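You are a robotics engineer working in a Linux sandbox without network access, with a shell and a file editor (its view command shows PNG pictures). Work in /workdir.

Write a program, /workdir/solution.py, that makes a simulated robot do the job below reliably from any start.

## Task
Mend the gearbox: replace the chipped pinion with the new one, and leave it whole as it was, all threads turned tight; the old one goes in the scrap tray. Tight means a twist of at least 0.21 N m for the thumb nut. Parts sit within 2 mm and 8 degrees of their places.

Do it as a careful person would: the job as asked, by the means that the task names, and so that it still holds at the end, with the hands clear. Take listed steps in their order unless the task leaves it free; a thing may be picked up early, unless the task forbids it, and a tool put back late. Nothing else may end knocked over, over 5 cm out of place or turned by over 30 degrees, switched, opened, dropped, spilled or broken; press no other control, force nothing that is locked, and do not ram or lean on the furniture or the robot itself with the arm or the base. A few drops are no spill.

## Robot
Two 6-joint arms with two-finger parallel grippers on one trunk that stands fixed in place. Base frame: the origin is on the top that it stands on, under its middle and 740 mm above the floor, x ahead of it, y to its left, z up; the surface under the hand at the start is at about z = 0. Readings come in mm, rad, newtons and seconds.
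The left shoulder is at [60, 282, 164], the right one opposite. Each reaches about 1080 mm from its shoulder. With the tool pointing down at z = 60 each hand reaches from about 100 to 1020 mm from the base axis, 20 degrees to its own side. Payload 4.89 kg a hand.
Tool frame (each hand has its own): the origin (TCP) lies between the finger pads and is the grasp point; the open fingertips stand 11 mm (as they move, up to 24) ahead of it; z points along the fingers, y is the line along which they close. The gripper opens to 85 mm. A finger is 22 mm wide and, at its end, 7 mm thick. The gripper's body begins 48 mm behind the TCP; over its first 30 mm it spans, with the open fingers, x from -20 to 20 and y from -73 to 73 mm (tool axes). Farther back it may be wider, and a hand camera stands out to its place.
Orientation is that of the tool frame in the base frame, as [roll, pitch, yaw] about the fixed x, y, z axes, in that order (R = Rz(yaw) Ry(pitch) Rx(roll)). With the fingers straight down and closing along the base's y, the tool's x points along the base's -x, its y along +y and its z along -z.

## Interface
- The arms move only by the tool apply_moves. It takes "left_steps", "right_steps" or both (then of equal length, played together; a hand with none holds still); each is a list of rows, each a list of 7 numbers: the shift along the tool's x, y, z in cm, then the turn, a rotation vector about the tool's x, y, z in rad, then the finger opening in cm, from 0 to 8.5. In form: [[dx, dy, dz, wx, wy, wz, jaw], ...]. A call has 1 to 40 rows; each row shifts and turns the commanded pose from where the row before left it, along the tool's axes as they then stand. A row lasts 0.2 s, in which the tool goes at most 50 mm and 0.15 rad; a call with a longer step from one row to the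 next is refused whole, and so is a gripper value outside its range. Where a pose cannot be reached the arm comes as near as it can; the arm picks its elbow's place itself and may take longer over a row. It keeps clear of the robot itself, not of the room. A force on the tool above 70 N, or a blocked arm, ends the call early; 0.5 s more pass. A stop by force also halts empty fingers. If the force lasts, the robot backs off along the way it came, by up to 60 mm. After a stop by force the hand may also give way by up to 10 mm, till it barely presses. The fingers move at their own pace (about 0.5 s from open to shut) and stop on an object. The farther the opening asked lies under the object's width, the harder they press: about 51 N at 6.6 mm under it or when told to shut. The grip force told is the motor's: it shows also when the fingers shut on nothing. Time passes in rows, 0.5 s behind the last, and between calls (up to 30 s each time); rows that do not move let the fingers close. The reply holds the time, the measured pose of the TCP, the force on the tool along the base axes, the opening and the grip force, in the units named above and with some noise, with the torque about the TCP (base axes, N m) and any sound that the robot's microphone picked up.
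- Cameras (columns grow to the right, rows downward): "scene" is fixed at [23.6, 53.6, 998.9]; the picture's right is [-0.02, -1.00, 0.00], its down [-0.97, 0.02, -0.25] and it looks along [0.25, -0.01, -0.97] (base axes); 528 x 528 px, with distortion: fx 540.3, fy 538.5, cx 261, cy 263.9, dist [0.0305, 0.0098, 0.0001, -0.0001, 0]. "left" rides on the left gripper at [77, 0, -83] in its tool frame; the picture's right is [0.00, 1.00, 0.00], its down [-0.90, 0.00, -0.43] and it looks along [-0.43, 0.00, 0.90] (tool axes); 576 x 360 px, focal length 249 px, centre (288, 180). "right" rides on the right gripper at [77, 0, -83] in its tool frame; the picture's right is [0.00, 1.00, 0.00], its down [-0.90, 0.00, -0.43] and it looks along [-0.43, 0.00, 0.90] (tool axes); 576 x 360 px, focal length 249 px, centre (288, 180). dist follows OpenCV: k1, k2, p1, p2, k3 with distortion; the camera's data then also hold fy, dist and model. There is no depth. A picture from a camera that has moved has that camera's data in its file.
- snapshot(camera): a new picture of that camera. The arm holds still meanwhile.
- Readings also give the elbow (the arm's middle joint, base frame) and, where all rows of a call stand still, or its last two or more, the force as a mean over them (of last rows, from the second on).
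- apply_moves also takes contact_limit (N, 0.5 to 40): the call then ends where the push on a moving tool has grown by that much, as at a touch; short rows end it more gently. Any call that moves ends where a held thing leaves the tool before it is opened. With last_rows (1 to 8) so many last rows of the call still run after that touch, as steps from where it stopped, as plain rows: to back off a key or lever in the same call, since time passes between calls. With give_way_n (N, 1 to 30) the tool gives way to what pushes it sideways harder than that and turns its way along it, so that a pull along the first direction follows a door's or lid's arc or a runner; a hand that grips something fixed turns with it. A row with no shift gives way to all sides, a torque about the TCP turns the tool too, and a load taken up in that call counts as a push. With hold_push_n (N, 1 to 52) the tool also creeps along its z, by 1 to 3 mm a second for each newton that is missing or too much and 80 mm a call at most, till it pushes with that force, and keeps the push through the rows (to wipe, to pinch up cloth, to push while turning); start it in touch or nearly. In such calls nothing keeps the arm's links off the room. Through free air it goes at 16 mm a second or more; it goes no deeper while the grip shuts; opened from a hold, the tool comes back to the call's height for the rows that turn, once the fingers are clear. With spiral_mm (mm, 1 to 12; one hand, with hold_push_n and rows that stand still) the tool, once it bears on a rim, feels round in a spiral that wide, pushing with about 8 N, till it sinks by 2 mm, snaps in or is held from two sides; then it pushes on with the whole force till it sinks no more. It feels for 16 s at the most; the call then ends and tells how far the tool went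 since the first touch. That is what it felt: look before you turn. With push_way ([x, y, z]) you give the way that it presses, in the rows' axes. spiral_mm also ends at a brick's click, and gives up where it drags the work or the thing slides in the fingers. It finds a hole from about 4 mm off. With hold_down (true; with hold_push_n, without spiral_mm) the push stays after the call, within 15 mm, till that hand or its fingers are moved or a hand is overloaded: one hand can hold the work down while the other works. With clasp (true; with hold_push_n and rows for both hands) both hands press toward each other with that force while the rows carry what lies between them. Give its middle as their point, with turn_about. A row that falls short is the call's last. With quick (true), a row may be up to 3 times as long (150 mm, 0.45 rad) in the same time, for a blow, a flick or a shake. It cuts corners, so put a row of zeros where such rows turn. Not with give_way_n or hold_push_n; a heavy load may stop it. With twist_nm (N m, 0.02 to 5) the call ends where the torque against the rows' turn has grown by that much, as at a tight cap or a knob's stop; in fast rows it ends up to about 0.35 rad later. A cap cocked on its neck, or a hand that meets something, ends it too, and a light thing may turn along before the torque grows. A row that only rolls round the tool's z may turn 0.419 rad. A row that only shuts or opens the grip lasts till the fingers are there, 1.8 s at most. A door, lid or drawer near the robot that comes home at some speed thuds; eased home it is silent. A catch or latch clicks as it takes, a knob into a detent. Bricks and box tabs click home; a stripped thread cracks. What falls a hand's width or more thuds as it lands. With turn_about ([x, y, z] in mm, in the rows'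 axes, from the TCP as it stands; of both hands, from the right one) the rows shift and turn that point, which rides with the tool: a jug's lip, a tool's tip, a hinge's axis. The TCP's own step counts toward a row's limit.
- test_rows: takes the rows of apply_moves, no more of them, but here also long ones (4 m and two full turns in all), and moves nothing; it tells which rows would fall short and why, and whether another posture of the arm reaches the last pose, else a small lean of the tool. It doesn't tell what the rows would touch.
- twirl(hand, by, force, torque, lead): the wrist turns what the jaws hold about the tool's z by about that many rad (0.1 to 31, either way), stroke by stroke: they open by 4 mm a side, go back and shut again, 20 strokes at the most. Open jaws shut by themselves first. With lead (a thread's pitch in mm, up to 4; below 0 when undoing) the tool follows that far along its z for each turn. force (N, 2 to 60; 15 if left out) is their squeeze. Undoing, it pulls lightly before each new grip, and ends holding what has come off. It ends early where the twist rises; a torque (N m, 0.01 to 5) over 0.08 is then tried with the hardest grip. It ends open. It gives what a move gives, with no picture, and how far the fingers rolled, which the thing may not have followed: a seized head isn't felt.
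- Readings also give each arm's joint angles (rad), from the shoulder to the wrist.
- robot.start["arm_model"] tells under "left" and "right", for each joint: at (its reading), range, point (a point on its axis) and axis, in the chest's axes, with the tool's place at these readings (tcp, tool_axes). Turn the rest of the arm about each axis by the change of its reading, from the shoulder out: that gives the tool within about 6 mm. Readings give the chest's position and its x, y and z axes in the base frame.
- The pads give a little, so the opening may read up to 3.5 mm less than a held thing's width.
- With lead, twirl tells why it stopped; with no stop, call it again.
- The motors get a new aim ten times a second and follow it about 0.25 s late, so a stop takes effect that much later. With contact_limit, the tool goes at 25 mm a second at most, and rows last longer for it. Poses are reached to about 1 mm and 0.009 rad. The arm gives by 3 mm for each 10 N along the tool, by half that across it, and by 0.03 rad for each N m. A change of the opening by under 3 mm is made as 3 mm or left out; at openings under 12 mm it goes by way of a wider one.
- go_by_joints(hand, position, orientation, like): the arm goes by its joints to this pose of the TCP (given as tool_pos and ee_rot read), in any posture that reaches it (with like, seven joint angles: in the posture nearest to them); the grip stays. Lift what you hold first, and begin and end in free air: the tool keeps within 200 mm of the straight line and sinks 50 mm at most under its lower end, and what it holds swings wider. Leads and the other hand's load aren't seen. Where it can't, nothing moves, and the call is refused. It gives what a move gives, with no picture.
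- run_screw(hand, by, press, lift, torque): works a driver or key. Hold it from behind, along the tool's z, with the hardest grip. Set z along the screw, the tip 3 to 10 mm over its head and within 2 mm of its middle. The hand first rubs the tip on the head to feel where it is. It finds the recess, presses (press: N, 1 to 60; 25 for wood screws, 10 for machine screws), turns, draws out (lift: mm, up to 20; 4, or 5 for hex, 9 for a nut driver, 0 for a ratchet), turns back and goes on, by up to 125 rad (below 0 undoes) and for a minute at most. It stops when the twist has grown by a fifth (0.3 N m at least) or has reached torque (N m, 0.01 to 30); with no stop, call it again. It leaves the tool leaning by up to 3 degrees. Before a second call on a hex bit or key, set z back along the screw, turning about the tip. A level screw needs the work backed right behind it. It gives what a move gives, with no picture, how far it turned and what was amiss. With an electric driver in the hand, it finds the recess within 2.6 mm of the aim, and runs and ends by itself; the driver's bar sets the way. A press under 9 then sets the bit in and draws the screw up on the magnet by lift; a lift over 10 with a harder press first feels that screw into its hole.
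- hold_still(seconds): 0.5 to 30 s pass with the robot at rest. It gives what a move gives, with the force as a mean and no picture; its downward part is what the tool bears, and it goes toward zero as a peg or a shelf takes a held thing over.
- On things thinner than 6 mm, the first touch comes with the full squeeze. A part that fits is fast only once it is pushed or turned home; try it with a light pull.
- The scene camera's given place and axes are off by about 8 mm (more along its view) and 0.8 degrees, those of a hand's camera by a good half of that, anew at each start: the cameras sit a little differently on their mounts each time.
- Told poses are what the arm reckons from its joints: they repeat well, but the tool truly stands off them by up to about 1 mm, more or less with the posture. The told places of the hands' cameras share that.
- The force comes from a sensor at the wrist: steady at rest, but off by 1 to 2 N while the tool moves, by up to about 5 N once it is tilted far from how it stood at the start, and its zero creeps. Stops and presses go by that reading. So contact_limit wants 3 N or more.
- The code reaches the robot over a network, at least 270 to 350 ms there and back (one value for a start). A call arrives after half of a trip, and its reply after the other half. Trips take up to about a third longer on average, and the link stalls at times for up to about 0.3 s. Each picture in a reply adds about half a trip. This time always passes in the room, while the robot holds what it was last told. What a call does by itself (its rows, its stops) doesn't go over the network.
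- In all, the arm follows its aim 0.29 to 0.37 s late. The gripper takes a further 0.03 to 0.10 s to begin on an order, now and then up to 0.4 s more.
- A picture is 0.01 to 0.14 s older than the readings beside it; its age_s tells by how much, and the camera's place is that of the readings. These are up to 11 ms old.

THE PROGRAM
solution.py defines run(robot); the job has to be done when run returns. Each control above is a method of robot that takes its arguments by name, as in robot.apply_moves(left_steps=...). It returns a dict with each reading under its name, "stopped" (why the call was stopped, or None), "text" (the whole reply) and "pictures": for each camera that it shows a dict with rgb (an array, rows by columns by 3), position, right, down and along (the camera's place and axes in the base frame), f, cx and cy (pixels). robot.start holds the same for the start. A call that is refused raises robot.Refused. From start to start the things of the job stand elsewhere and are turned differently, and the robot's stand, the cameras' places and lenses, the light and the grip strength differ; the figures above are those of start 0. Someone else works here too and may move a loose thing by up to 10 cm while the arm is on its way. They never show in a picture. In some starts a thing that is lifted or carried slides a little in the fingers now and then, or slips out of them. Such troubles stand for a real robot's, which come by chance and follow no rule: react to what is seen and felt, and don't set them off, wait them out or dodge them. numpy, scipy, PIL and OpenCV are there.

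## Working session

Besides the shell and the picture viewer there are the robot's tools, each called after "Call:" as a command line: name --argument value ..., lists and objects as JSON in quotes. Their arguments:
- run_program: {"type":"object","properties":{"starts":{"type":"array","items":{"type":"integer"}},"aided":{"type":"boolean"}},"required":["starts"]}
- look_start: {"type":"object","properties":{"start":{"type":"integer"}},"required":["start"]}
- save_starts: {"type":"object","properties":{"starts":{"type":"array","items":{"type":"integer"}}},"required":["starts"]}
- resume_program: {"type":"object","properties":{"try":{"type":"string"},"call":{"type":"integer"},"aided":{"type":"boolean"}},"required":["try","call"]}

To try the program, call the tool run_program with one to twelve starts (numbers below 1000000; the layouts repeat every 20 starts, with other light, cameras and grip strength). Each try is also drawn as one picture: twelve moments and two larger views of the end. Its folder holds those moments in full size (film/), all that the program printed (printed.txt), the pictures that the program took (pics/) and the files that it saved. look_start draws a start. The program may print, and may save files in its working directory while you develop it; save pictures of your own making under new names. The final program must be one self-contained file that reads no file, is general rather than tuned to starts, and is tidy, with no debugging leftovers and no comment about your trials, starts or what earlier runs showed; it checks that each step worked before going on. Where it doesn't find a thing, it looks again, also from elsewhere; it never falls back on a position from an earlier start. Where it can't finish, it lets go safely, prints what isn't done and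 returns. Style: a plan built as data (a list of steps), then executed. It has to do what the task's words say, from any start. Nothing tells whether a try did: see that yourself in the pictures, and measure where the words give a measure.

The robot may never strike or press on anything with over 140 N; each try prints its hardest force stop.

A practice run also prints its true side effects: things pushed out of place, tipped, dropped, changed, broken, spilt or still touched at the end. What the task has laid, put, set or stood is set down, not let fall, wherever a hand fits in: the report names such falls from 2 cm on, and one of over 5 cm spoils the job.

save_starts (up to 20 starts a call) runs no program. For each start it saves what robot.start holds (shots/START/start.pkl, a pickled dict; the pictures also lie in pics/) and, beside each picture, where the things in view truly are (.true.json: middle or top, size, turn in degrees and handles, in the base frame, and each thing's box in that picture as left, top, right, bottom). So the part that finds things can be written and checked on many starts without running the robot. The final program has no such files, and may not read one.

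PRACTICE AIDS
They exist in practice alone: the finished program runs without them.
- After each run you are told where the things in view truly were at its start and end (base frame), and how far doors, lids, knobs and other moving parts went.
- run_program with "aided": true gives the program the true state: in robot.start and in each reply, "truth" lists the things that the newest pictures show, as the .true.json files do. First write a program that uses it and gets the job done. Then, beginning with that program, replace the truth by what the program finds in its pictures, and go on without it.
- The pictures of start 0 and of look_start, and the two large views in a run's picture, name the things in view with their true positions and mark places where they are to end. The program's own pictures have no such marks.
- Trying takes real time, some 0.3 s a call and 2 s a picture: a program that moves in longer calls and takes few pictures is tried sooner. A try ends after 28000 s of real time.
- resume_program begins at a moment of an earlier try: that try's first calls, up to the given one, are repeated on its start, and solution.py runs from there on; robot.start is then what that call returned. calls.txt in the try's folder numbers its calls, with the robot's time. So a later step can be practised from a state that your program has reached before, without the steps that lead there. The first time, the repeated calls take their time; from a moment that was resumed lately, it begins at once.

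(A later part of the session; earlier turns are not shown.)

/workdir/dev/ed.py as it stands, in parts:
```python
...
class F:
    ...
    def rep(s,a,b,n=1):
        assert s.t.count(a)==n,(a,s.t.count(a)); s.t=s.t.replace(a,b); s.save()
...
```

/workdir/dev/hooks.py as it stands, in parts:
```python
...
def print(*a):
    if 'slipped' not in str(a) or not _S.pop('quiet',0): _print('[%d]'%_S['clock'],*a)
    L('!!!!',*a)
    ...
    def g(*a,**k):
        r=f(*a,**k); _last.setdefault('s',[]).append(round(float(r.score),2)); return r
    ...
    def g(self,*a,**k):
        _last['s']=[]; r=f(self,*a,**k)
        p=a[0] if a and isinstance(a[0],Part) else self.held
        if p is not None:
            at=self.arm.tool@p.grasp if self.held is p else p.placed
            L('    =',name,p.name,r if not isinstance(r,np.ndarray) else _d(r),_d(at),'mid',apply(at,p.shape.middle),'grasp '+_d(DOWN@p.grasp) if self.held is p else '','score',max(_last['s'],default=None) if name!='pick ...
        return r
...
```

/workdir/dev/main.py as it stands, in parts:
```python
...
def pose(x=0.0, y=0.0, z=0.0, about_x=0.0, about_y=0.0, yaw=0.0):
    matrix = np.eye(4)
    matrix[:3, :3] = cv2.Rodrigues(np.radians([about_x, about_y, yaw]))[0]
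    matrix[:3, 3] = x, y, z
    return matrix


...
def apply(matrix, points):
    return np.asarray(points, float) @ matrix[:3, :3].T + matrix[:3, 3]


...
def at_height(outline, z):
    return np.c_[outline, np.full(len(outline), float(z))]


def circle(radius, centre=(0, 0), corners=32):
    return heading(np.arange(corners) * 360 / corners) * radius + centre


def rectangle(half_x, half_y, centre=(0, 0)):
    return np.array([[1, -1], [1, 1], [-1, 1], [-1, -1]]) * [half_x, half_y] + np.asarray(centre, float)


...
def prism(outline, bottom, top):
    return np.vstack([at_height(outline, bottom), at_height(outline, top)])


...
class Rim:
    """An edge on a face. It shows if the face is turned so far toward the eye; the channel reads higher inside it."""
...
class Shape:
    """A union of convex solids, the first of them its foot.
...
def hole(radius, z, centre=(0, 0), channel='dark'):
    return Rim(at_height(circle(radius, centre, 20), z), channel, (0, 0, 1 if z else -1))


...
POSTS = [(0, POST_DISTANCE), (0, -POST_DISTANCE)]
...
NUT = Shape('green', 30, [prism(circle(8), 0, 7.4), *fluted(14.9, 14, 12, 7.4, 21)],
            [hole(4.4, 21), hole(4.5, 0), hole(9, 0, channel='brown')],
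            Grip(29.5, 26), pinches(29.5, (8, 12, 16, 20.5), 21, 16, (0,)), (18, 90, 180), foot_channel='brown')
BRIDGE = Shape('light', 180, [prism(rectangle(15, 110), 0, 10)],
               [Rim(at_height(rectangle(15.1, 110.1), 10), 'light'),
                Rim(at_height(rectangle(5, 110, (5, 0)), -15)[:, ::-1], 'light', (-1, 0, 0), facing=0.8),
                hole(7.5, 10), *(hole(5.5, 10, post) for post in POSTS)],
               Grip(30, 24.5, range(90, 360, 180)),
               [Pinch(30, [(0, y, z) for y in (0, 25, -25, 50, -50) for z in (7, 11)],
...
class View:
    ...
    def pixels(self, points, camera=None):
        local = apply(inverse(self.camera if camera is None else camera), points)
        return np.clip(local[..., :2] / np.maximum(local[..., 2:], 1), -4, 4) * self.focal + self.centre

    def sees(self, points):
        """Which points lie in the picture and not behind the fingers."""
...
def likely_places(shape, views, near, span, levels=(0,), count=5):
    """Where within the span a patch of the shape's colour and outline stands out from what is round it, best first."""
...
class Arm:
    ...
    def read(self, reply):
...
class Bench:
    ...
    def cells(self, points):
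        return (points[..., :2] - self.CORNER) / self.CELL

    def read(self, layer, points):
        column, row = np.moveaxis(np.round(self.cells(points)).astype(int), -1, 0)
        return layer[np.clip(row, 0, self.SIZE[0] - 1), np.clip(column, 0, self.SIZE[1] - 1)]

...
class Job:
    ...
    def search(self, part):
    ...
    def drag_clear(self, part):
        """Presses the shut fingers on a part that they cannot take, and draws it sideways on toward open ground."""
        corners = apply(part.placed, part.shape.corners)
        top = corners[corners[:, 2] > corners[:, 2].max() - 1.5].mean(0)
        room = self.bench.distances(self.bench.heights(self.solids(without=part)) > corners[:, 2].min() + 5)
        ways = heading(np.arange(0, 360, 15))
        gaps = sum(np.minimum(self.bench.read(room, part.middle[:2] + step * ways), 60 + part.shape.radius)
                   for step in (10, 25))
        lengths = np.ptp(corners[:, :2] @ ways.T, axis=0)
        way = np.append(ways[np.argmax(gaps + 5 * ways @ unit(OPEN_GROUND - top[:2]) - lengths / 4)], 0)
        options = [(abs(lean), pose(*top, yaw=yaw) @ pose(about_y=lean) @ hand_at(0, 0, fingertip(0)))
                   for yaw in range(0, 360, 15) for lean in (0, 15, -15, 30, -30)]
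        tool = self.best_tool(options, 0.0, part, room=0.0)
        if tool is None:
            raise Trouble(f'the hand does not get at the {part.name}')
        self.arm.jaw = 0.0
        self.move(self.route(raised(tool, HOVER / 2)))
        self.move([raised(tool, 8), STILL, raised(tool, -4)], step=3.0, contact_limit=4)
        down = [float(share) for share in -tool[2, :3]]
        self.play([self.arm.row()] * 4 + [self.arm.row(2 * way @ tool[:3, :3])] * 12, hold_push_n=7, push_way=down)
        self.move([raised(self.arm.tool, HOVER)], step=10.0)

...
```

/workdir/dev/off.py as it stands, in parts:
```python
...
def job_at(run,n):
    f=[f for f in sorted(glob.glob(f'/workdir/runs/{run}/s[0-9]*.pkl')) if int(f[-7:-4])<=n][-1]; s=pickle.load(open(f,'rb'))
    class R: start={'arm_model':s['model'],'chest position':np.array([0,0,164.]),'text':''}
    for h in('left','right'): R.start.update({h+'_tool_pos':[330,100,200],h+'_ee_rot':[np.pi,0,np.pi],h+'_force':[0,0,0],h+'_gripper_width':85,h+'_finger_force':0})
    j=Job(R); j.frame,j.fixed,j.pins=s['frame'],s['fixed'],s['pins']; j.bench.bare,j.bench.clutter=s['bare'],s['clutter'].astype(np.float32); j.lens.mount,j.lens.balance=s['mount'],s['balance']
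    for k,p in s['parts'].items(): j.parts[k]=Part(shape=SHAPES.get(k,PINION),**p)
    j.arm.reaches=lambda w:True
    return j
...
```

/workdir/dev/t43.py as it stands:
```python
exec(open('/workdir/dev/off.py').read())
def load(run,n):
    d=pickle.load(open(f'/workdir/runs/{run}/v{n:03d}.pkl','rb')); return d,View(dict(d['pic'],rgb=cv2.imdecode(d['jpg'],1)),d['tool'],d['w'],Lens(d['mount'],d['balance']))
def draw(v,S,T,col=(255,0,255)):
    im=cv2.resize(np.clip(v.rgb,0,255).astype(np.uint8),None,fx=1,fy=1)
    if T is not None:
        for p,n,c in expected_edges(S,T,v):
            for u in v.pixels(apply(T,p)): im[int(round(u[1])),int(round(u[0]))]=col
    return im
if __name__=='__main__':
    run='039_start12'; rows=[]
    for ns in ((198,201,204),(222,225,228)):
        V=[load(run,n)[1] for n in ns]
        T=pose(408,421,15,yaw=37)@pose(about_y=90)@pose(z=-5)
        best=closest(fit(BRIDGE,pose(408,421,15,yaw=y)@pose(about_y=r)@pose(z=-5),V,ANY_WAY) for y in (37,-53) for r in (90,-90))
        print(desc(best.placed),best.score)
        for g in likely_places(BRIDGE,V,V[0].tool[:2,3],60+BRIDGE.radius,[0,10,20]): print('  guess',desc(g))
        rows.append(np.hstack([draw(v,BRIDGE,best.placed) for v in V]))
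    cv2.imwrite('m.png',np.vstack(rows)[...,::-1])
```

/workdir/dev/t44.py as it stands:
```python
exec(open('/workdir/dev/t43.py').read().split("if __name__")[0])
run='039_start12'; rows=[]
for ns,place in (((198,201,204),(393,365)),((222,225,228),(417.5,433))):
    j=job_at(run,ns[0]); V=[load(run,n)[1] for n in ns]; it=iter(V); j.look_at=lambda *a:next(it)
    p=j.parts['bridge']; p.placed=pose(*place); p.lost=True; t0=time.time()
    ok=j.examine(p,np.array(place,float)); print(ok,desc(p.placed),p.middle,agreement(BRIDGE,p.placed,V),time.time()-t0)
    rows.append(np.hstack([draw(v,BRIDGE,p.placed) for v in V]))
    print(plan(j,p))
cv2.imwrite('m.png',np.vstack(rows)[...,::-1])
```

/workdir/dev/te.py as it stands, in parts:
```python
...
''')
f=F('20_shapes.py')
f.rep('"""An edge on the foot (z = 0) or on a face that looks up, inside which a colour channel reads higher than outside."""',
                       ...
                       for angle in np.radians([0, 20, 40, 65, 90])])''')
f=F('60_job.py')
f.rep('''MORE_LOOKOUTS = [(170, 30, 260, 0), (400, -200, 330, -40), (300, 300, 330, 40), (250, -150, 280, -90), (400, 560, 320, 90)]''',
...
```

```bash
cd /workdir/dev; cat > t45.py <<'E'
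exec(open('/workdir/dev/t43.py').read().split("if __name__")[0])
ims=[]
for run,ns,at in (('041_start10',(57,69,86,114,118),(133,470,15)),('039_start8',(389,),(611,-273,15))):
  for n in ns:
    try: d,v=load(run,n)
    except Exception as e: print(n,e); continue
    j=job_at(run,n); im=draw(v,NUT,None); u=v.pixels(np.array(at,float)); cv2.circle(im,tuple(int(x) for x in u),18,(255,0,255),1); ims.append(im)
    print(n,u,v.sees(np.array([at],float)),'clutter',j.bench.read(j.bench.clutter,np.array(at,float)),'bare',j.bench.read(j.bench.bare,np.array(at,float)),[g[:2,3] for g in likely_places(NUT,[v],v.tool[:2,3],400,count=8)])
while len(ims)%3: ims.append(ims[0]*0)
cv2.imwrite('m.png',np.vstack([np.hstack(ims[k:k+3]) for k in range(0,len(ims),3)])[...,::-1])
j=job_at('041_start10',57); b=j.bench
im=np.dstack([b.bare*120,np.clip(b.clutter*3,0,255),b.clutter>=30]).astype(np.uint8); im[...,2]*=255
cv2.circle(im,tuple(int(x) for x in b.cells(np.array([133.,470]))),6,(255,255,255)); cv2.circle(im,tuple(int(x) for x in b.cells(np.array([60.,282]))),30,(255,255,255))
cv2.imwrite('m2.png',cv2.resize(np.rot90(im)[:,::-1].copy(),None,fx=2,fy=2))
E
python3 t45.py
```

```text
57 [ 56.1 -51.6] [False] clutter 0.0 bare True [array([282.7, -60.6]), array([277.7, -83.1])]
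69 [427.7 240.3] [ True] clutter 0.0 bare True [array([124.4, 479.8])]
86 [ 286.6 -121.7] [False] clutter 0.0 bare True [array([689.4, 539.6])]
114 [439.1 106.2] [ True] clutter 0.0 bare True [array([129.2, 478. ])]
118 [476.5  55.1] [ True] clutter 0.0 bare True [array([126.6, 474. ]), array([764.1, 806.5])]
389 [322.9 226.5] [ True] clutter 0.0 bare True [array([ 611. , -278.6]), array([566. ,  -8.6])]
```

View /workdir/dev/m.png

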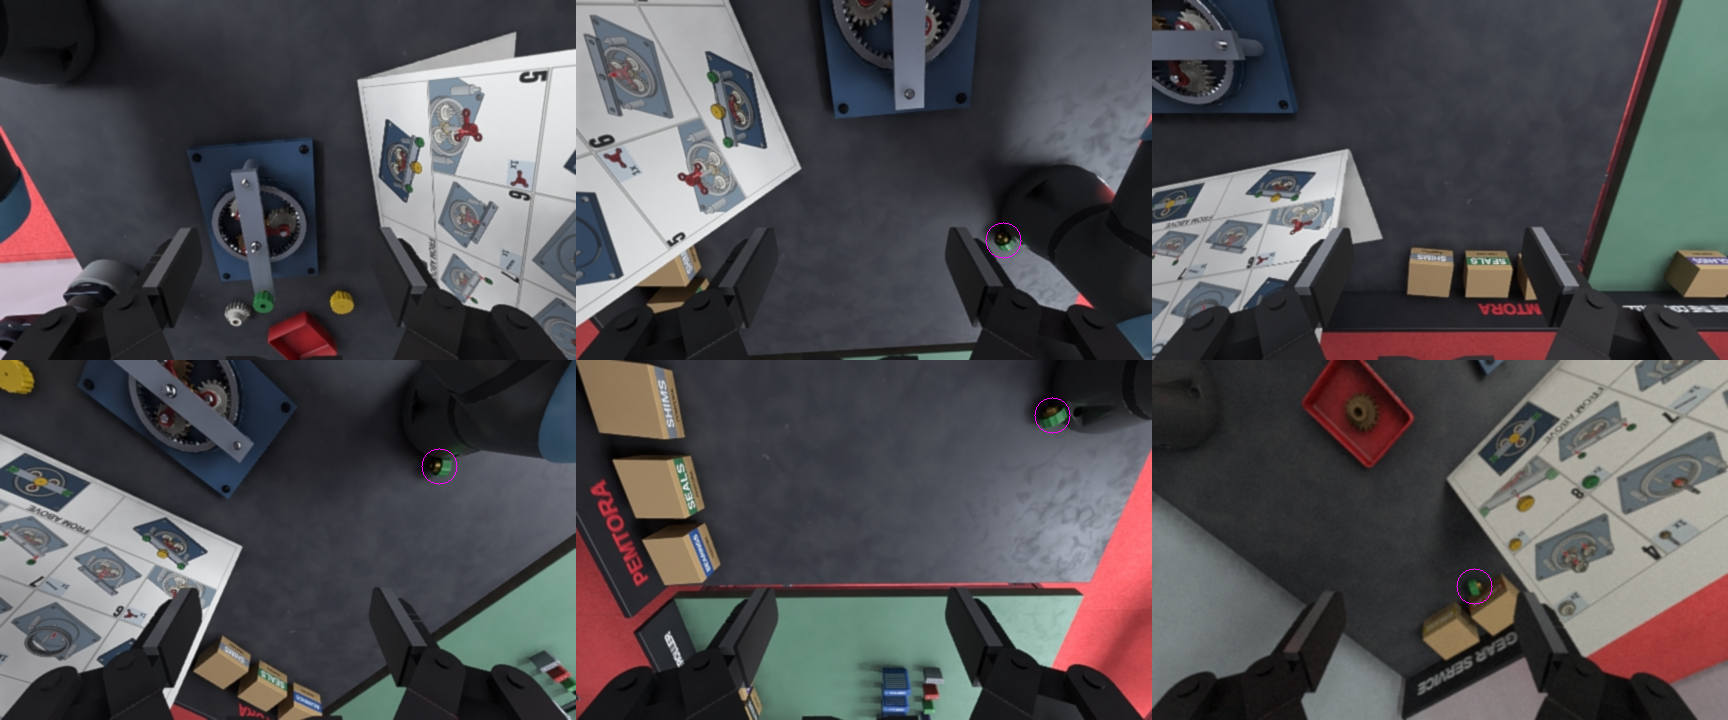

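View /workdir/dev/m2.png

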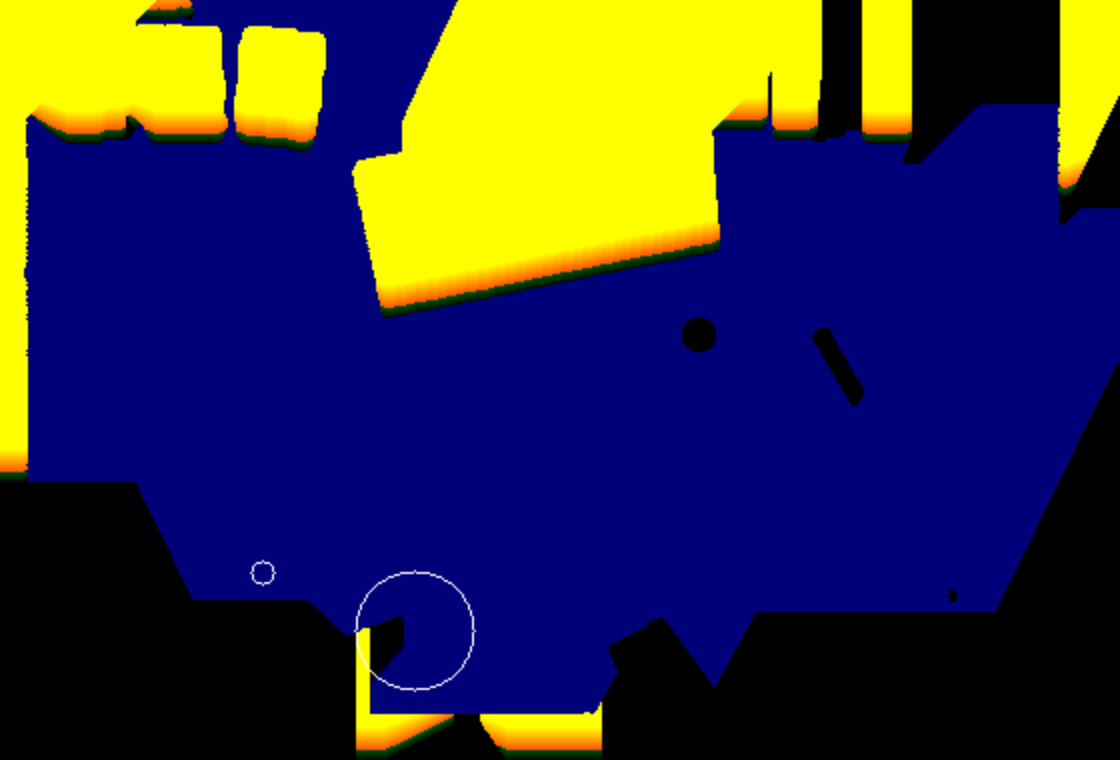

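```bash
cd /workdir/dev; grep -n "STEP\|DROPPED\|!!!!\|heard" ../runs/041_start16/log.txt | cut -c1-220 | head -70; python3 - <<'E'
import re,glob
for f in sorted(glob.glob('/workdir/runs/041_start*/log.txt')+glob.glob('/workdir/runs/039_start*/log.txt')):
    for l in open(f):
        m=re.search(r'F \[(.*?)\]',l)
        if m:
            F=[float(x) for x in m[1].split()]
            if max(abs(F[0]),abs(F[1]))>10 or F[2]>15 and 'press_on' not in l or F[2]<-25 and 'lift' not in l: print(f[14:-8],l.strip()[:170])
E
```

```text
1:STEP draw the right arm out of the way t0
3:STEP find the gearbox t3
19:STEP find the tray, the new pinion and room for the parts t32
20:STEP pull the knob off t32
27:  #22 t49 play<move<_move n2  (298.5 120.0 129.7 y0.1 t0.2) F [-0.3  0.  -0.6] T-0.02 w41.5 g48 heard: pop
29:  #25 t54 _move<park<take_off n5  (261.9 28.8 152.0 y0.0 t48.9) F [-1.1  1.1  0.9] T-0.28 w66.3 g0 heard: thud
30:DROPPED knob (257.0 13.1 146.7 y0.1 t48.6)
31:!!!! Could not pull the knob off: the knob has slipped out of the fingers.
106:STEP undo the left nut t219
128:STEP undo the right nut t296
145:  #150 t375 _move<park<unscrew n5  (329.3 225.3 144.4 y107.8 t45.4) F [ 3.  -1.2 -0.6] T0.24 w54.9 g0 heard: thud
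146:DROPPED right nut (350.5 222.8 135.1 y108.1 t45.6)
147:!!!! Could not undo the right nut: the right nut has slipped out of the fingers.
209:STEP lift the bridge off t523
219:DROPPED bridge (337.3 229.2 128.0 y-55.7 t5.5)
220:!!!! Could not lift the bridge off: the bridge has slipped out of the fingers.
236:!!!! Could not lift the bridge off: the bridge has slipped out of the fingers.
251:!!!! Could not lift the bridge off: the bridge has slipped out of the fingers.
292:STEP find the pins t702
297:STEP lift the spider off t714
312:STEP find the chipped pinion t735
315:STEP put the chipped pinion in the scrap tray t741
332:STEP put the new pinion in t768
350:STEP put the spider back t800
361:DROPPED spider (359.1 442.9 75.3 y-0.6 t5.1)
362:!!!! Could not put the spider back: the spider has slipped out of the fingers.
387:STEP put the bridge back t866
404:STEP screw the left nut on t898
434:STEP turn the left nut tight t975
445:STEP screw the right nut on t996
456:  #429 t1023 _move<present<feel_in n5  (297.7 43.7 142.3 y108.2 t16.2) F [-2.  -0.2  0.1] T0.07 w54.2 g0 heard: thud
457:DROPPED right nut (298.8 26.2 146.9 y108.2 t16.0)
458:!!!! Could not screw the right nut on: the right nut has slipped out of the fingers.
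523:STEP turn the right nut tight t1194
534:STEP put the knob back t1216
554:STEP press the knob home t1243
557:  #520 t1252 play<press_on<carry_out n15 {'hold_push_n': 52.0} (299.3 120.0 132.0 y-0.7 t0.1) F [-9.2  3.9 45.2] T0.03 w0.0 g38 heard: snap
562:STEP take the hand away t1256
564:!!!! The gearbox is mended.
041_start3 #53 t175 play<holds_by_thread<unscrew n34  (300.5 24.0 105.6 y108.4 t0.5) F [ -0.9 -10.1 -11.5] T0.02 w28.9 g40
```

```bash
cd /workdir/dev; sed -n 209,292p ../runs/041_start16/log.txt | cut -c1-250 | grep -v "look look_from\|look_at n"
```

```text
STEP lift the bridge off t523
  #217 t528 play<move<_move n20  (297.2 120.2 105.6 y-90.4 t0.3) F [-0.2 -0.5 -0.6] T0.01 w42.5 g0 
  #218 t530 play<move<_move n6 {'contact_limit': 5} (299.1 120.2 90.9 y-89.9 t0.3) F [ 0.5 -0.4 -0.1] T0.01 w42.5 g0 
  #219 t532 play<seize<g n1  (299.0 120.2 91.0 y-89.9 t0.2) F [-0.1 -0.4  0.6] T0.10 w30.1 g49 
    = seize bridge None (298.5 120.3 66.0 y-0.1 t0.0) mid [298.5 120.3  71. ] grasp (-0.1 -0.4 -25.0 y89.8 t0.2) score None TRUE [300.0, 120.0, 71.0] y-90.0 t0
  #220 look pick
    = pick bridge None (298.4 120.6 66.0 y-0.0 t0.0) mid [298.4 120.6  71. ] grasp (-0.4 -0.5 -25.0 y89.9 t0.2) score [0.87] TRUE [299.0, 120.0, 71.0] y-90.0 t0
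  #222 t534 play<move<_move n3  (298.5 120.7 127.5 y-89.9 t0.3) F [-0.2 -0.4 -2.7] T-0.01 w30.1 g49 
  #224 t537 play<move<_move n9  (337.7 228.9 127.7 y-55.8 t5.3) F [ 0.3 -1.1 -1.5] T0.00 w30.1 g48 
  #225 t539 _move<park<take_off n5  (345.1 210.6 126.6 y-55.4 t5.3) F [ 0.2 -0.7 -0.6] T0.01 w55.5 g0 
DROPPED bridge (337.3 229.2 128.0 y-55.7 t5.5)
!!!! Could not lift the bridge off: the bridge has slipped out of the fingers.
  #226 t540 let_go<carry_out<carry_out n1  (345.1 210.6 126.6 y-55.9 t5.3) F [ 0.1 -0.3 -0.7] T0.01 w65.7 g0 
  #227 t542 move<let_go<carry_out n2  (345.0 211.1 149.9 y-55.9 t5.2) F [ 0.2 -0.7 -1.3] T-0.01 w65.7 g0 
    = measure_on_axis bridge False (345.1 210.6 0.0 y0.0 t0.0) mid [345.1 210.6   5. ]  score 0.19 TRUE [346.0, 246.0, 22.0] y-49.0 t9
    = examine bridge True (345.0 245.5 17.1 y40.6 t8.3) mid [344.6 246.1  22. ]  score 0.98 TRUE [346.0, 246.0, 22.0] y-49.0 t9
  #238 t566 play<move<_move n9  (365.0 223.2 76.4 y130.7 t1.8) F [ 0.2 -0.5 -0.6] T0.01 w38.4 g0 
  #239 t568 play<move<_move n9 {'contact_limit': 5} (364.3 222.3 45.0 y130.7 t1.7) F [ 0.  -0.9 -0.5] T0.02 w38.4 g0 
  #240 t570 play<seize<g n1  (364.3 222.3 45.1 y130.6 t1.7) F [ 0.  -0.8 -0.1] T0.01 w30.4 g49 
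    = seize bridge None (345.0 245.5 17.1 y40.6 t8.3) mid [344.6 246.1  22. ] grasp (29.3 -0.6 -28.9 y-90.1 t10.1) score None TRUE [346.0, 246.0, 22.0] y-49.0 t9
  #242 t572 play<move<_move n15  (371.3 242.2 80.4 y135.1 t2.2) F [ 0.  -0.8 -0.6] T0.00 w0.0 g39 stopped in row 4 (left hand): the held thing left the tool; the commanded pose is now the measured one
!!!! Could not lift the bridge off: the bridge has slipped out of the fingers.
  #243 t573 let_go<carry_out<carry_out n1  (371.3 242.2 80.4 y135.1 t2.2) F [-0.1 -0.9 -0.5] T0.00 w9.9 g0 
  #244 t575 move<let_go<carry_out n4  (370.8 242.4 150.7 y135.1 t2.2) F [ 0.4 -0.6 -1.4] T-0.01 w9.9 g0 
    = examine bridge True (342.4 242.9 17.8 y36.5 t9.0) mid [342.3 243.7  22.7]  score 0.97 TRUE [344.0, 244.0, 22.0] y-53.0 t9
  #255 t604 play<move<_move n9  (361.4 221.5 77.5 y125.6 t21.9) F [ 1.1 -1.   0. ] T0.03 w38.1 g0 
  #256 t606 play<move<_move n10 {'contact_limit': 5} (357.5 225.9 47.0 y125.6 t21.9) F [ 1.4 -0.7 -0.7] T0.05 w38.1 g0 
  #257 t608 play<seize<g n1  (357.6 225.8 47.2 y125.6 t21.9) F [ 1.8 -0.8  0.4] T0.05 w30.1 g49 
    = seize bridge None (342.4 242.9 17.8 y36.5 t9.0) mid [342.3 243.7  22.7] grasp (10.3 0.3 -35.8 y-90.0 t29.9) score None TRUE [344.0, 244.0, 22.0] y-53.0 t9
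  #259 t610 play<move<_move n23  (369.1 259.6 98.7 y133.9 t23.2) F [ 1.5 -1.  -1.2] T0.02 w0.0 g40 stopped in row 5 (left hand): the held thing left the tool; the commanded pose is now the measured one
!!!! Could not lift the bridge off: the bridge has slipped out of the fingers.
  #260 t611 let_go<carry_out<carry_out n1  (369.2 259.7 98.8 y133.9 t23.2) F [ 1.4 -1.2 -0.8] T0.02 w9.9 g0 
  #261 t613 move<let_go<carry_out n3  (368.7 259.8 150.4 y133.9 t23.0) F [ 1.9 -0.8 -1.4] T0.03 w9.9 g0 
    = examine bridge True (339.6 233.8 16.7 y39.7 t0.8) mid [339.7 233.8  21.7]  score 0.93 TRUE [341.0, 234.0, 21.0] y-50.0 t0
  #272 t642 play<move<_move n9  (308.0 272.6 72.6 y129.9 t0.7) F [ 0.2 -0.3 -0.2] T0.01 w37.5 g0 
  #273 t645 play<move<_move n9 {'contact_limit': 5} (307.8 272.7 40.9 y129.5 t0.8) F [ 0.1 -0.1 -0.5] T0.01 w37.5 g0 
  #274 t646 play<seize<g n1  (307.8 272.7 41.1 y129.6 t0.8) F [ 0.1 -0.3 -0.1] T0.02 w30.1 g49 
    = seize bridge None (339.6 233.8 16.7 y39.7 t0.8) mid [339.7 233.8  21.7] grasp (-50.4 -0.0 -24.2 y-89.9 t0.2) score None TRUE [341.0, 234.0, 21.0] y-50.0 t0
  #276 t652 play<move<_move n19  (349.4 410.5 62.3 y174.3 t0.2) F [-0.1 -0.1 -1.6] T0.01 w30.1 g49 
  #277 look set_down
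    = track_held bridge None (399.6 405.9 37.4 y84.6 t0.3) mid [399.6 406.   42.4] grasp (-50.5 -0.5 -24.8 y-89.7 t0.2) score 0.98 TRUE [400.0, 406.0, 43.0] y-5.0 t1
  #278 t656 play<set_down<park n15 {'contact_limit': 3} (350.0 409.6 25.9 y174.8 t0.2) F [ 0.4 -0.5 -2.3] T0.01 w30.1 g49 stopped in row 13 (left hand): the force on the tool changed by as much as was asked; the commanded pose now lies on the row's l
  #279 t658 play<release<set_down n5  (349.8 408.9 58.1 y174.8 t0.2) F [ 0.2  0.3 -1. ] T-0.02 w43.1 g0 
    = examine bridge True (400.0 405.0 0.0 y85.0 t0.0) mid [400. 405.   5.]  score 0.94 TRUE [401.0, 405.0, 5.0] y-5.0 t0
  #290 t684 play<move<_move n11  (400.4 404.9 57.2 y174.8 t0.4) F [-0.1 -0.1  0.1] T0.02 w42.8 g0 
  #291 look locate
    = locate bridge True (400.4 405.4 0.0 y85.0 t0.0) mid [400.4 405.4   5. ]  score 0.97 TRUE [401.0, 405.0, 5.0] y-5.0 t0
  #292 t688 play<move<_move n10 {'contact_limit': 5} (400.1 405.7 24.1 y174.8 t0.3) F [ 0.4 -0.5 -0.2] T0.01 w42.8 g0 
  #293 t690 play<seize<g n1  (399.9 405.6 24.2 y174.8 t0.2) F [ 0.1 -0.5  0.7] T-0.01 w30.1 g48 
    = seize bridge None (400.4 405.4 0.0 y85.0 t0.0) mid [400.4 405.4   5. ] grasp (-0.5 0.1 -24.2 y-89.8 t0.2) score None TRUE [401.0, 405.0, 5.0] y-5.0 t0
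  #294 look pick
    = pick bridge None (400.6 406.0 0.0 y84.8 t0.0) mid [400.6 406.    5. ] grasp (-0.6 -0.4 -24.2 y-89.9 t0.2) score [0.99] TRUE [401.0, 406.0, 5.0] y-5.0 t0
  #296 t696 play<move<_move n20  (549.5 571.1 62.7 y85.3 t0.1) F [-0.3 -0.6 -2.3] T0.00 w30.1 g48 
  #297 look set_down
    = track_held bridge None (549.2 570.5 38.2 y-5.2 t0.3) mid [549.3 570.5  43.2] grasp (-0.7 0.2 -24.5 y-90.5 t0.2) score 0.48 TRUE [550.0, 571.0, 43.0] y-95.0 t1
  #298 t700 play<set_down<park n15 {'contact_limit': 3} (549.8 570.1 25.0 y85.3 t0.1) F [-0.2 -0.1 -2.1] T0.01 w30.1 g49 stopped in row 13 (left hand): the force on the tool changed by as much as was asked; the commanded pose now lies on the row's li
  #299 t702 play<release<set_down n5  (550.0 570.3 58.0 y85.3 t0.1) F [-0.1 -0.4 -0.8] T-0.01 w43.7 g0 
  #300 look locate
    = locate bridge True (549.3 569.5 0.3 y-4.8 t0.0) mid [549.3 569.5   5.3]  score 0.98 TRUE [550.0, 570.0, 5.0] y-95.0 t0
STEP find the pins t702
```

```bash
cd /workdir/dev; python3 - <<'E'
from ed import *
f=F('20_shapes.py')
f.rep('''BRIDGE = Shape('light', 180, [prism(rectangle(15, 110), 0, 10)],
               [Rim(at_height(rectangle(15.1, 110.1), 10), 'light'),
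                Rim(at_height(rectangle(5, 110, (5, 0)), -15)[:, ::-1], 'light', (-1, 0, 0), facing=0.8),
                hole(7.5, 10), *(hole(5.5, 10, post) for post in POSTS)],
''','''BRIDGE_TOP = Rim(at_height(rectangle(15.1, 110.1), 10), 'light')
BRIDGE_SIDE = Rim(apply(pose(z=5, about_y=-90), at_height(rectangle(5, 110), 15)), 'light', (-1, 0, 0), facing=0.8)
BRIDGE = Shape('light', 180, [prism(rectangle(15, 110), 0, 10)],
               [BRIDGE_TOP, BRIDGE_SIDE, hole(7.5, 10), *(hole(5.5, 10, post) for post in POSTS)],
''')
f=F('60_job.py')
f.rep('and draws it sideways on toward open ground.','and draws it broadside toward open ground.')
E
./build.sh; python3 t44.py; python3 unused.py; awk 'length>120' main.py; cmp main.py ../solution.py && echo same; grep -n "open(\|pickle\|truth\|TODO" ../solution.py; grep -n "#" ../solution.py | grep -v -- "-----"
```

```text
1548 main.py
True 408.2 419.8 13.2 y37.1 t74.7 [412.1 422.7  14.5] 0.8679245283018868 2.5725369453430176
DRAG 0.0s
True 405.4 418.1 15.6 y36.7 t87.2 [409.4 421.1  15.9] 0.9817351598173516 1.3103561401367188
DRAG 0.0s
['numpy', '__post_init__', 'run']
same
17:# Geometry. Poses are 4 x 4 matrices; lengths are in mm and angles in degrees unless a name says otherwise.
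130:# The things of the job, each in its own frame: the origin in the middle of its foot, z up.
270:# Vision: shapes are fitted to the edges in the hand camera's pictures.
581:# Motion.
699:# A map of the bench: where it is bare, and how high things stand on it.
755:# The job.
852:    # Looking.
987:    # Getting about.
1055:    # Picking up and putting down.
1246:    # Threads.
1264:    # The steps of the plan.
1470:# The plan.
```

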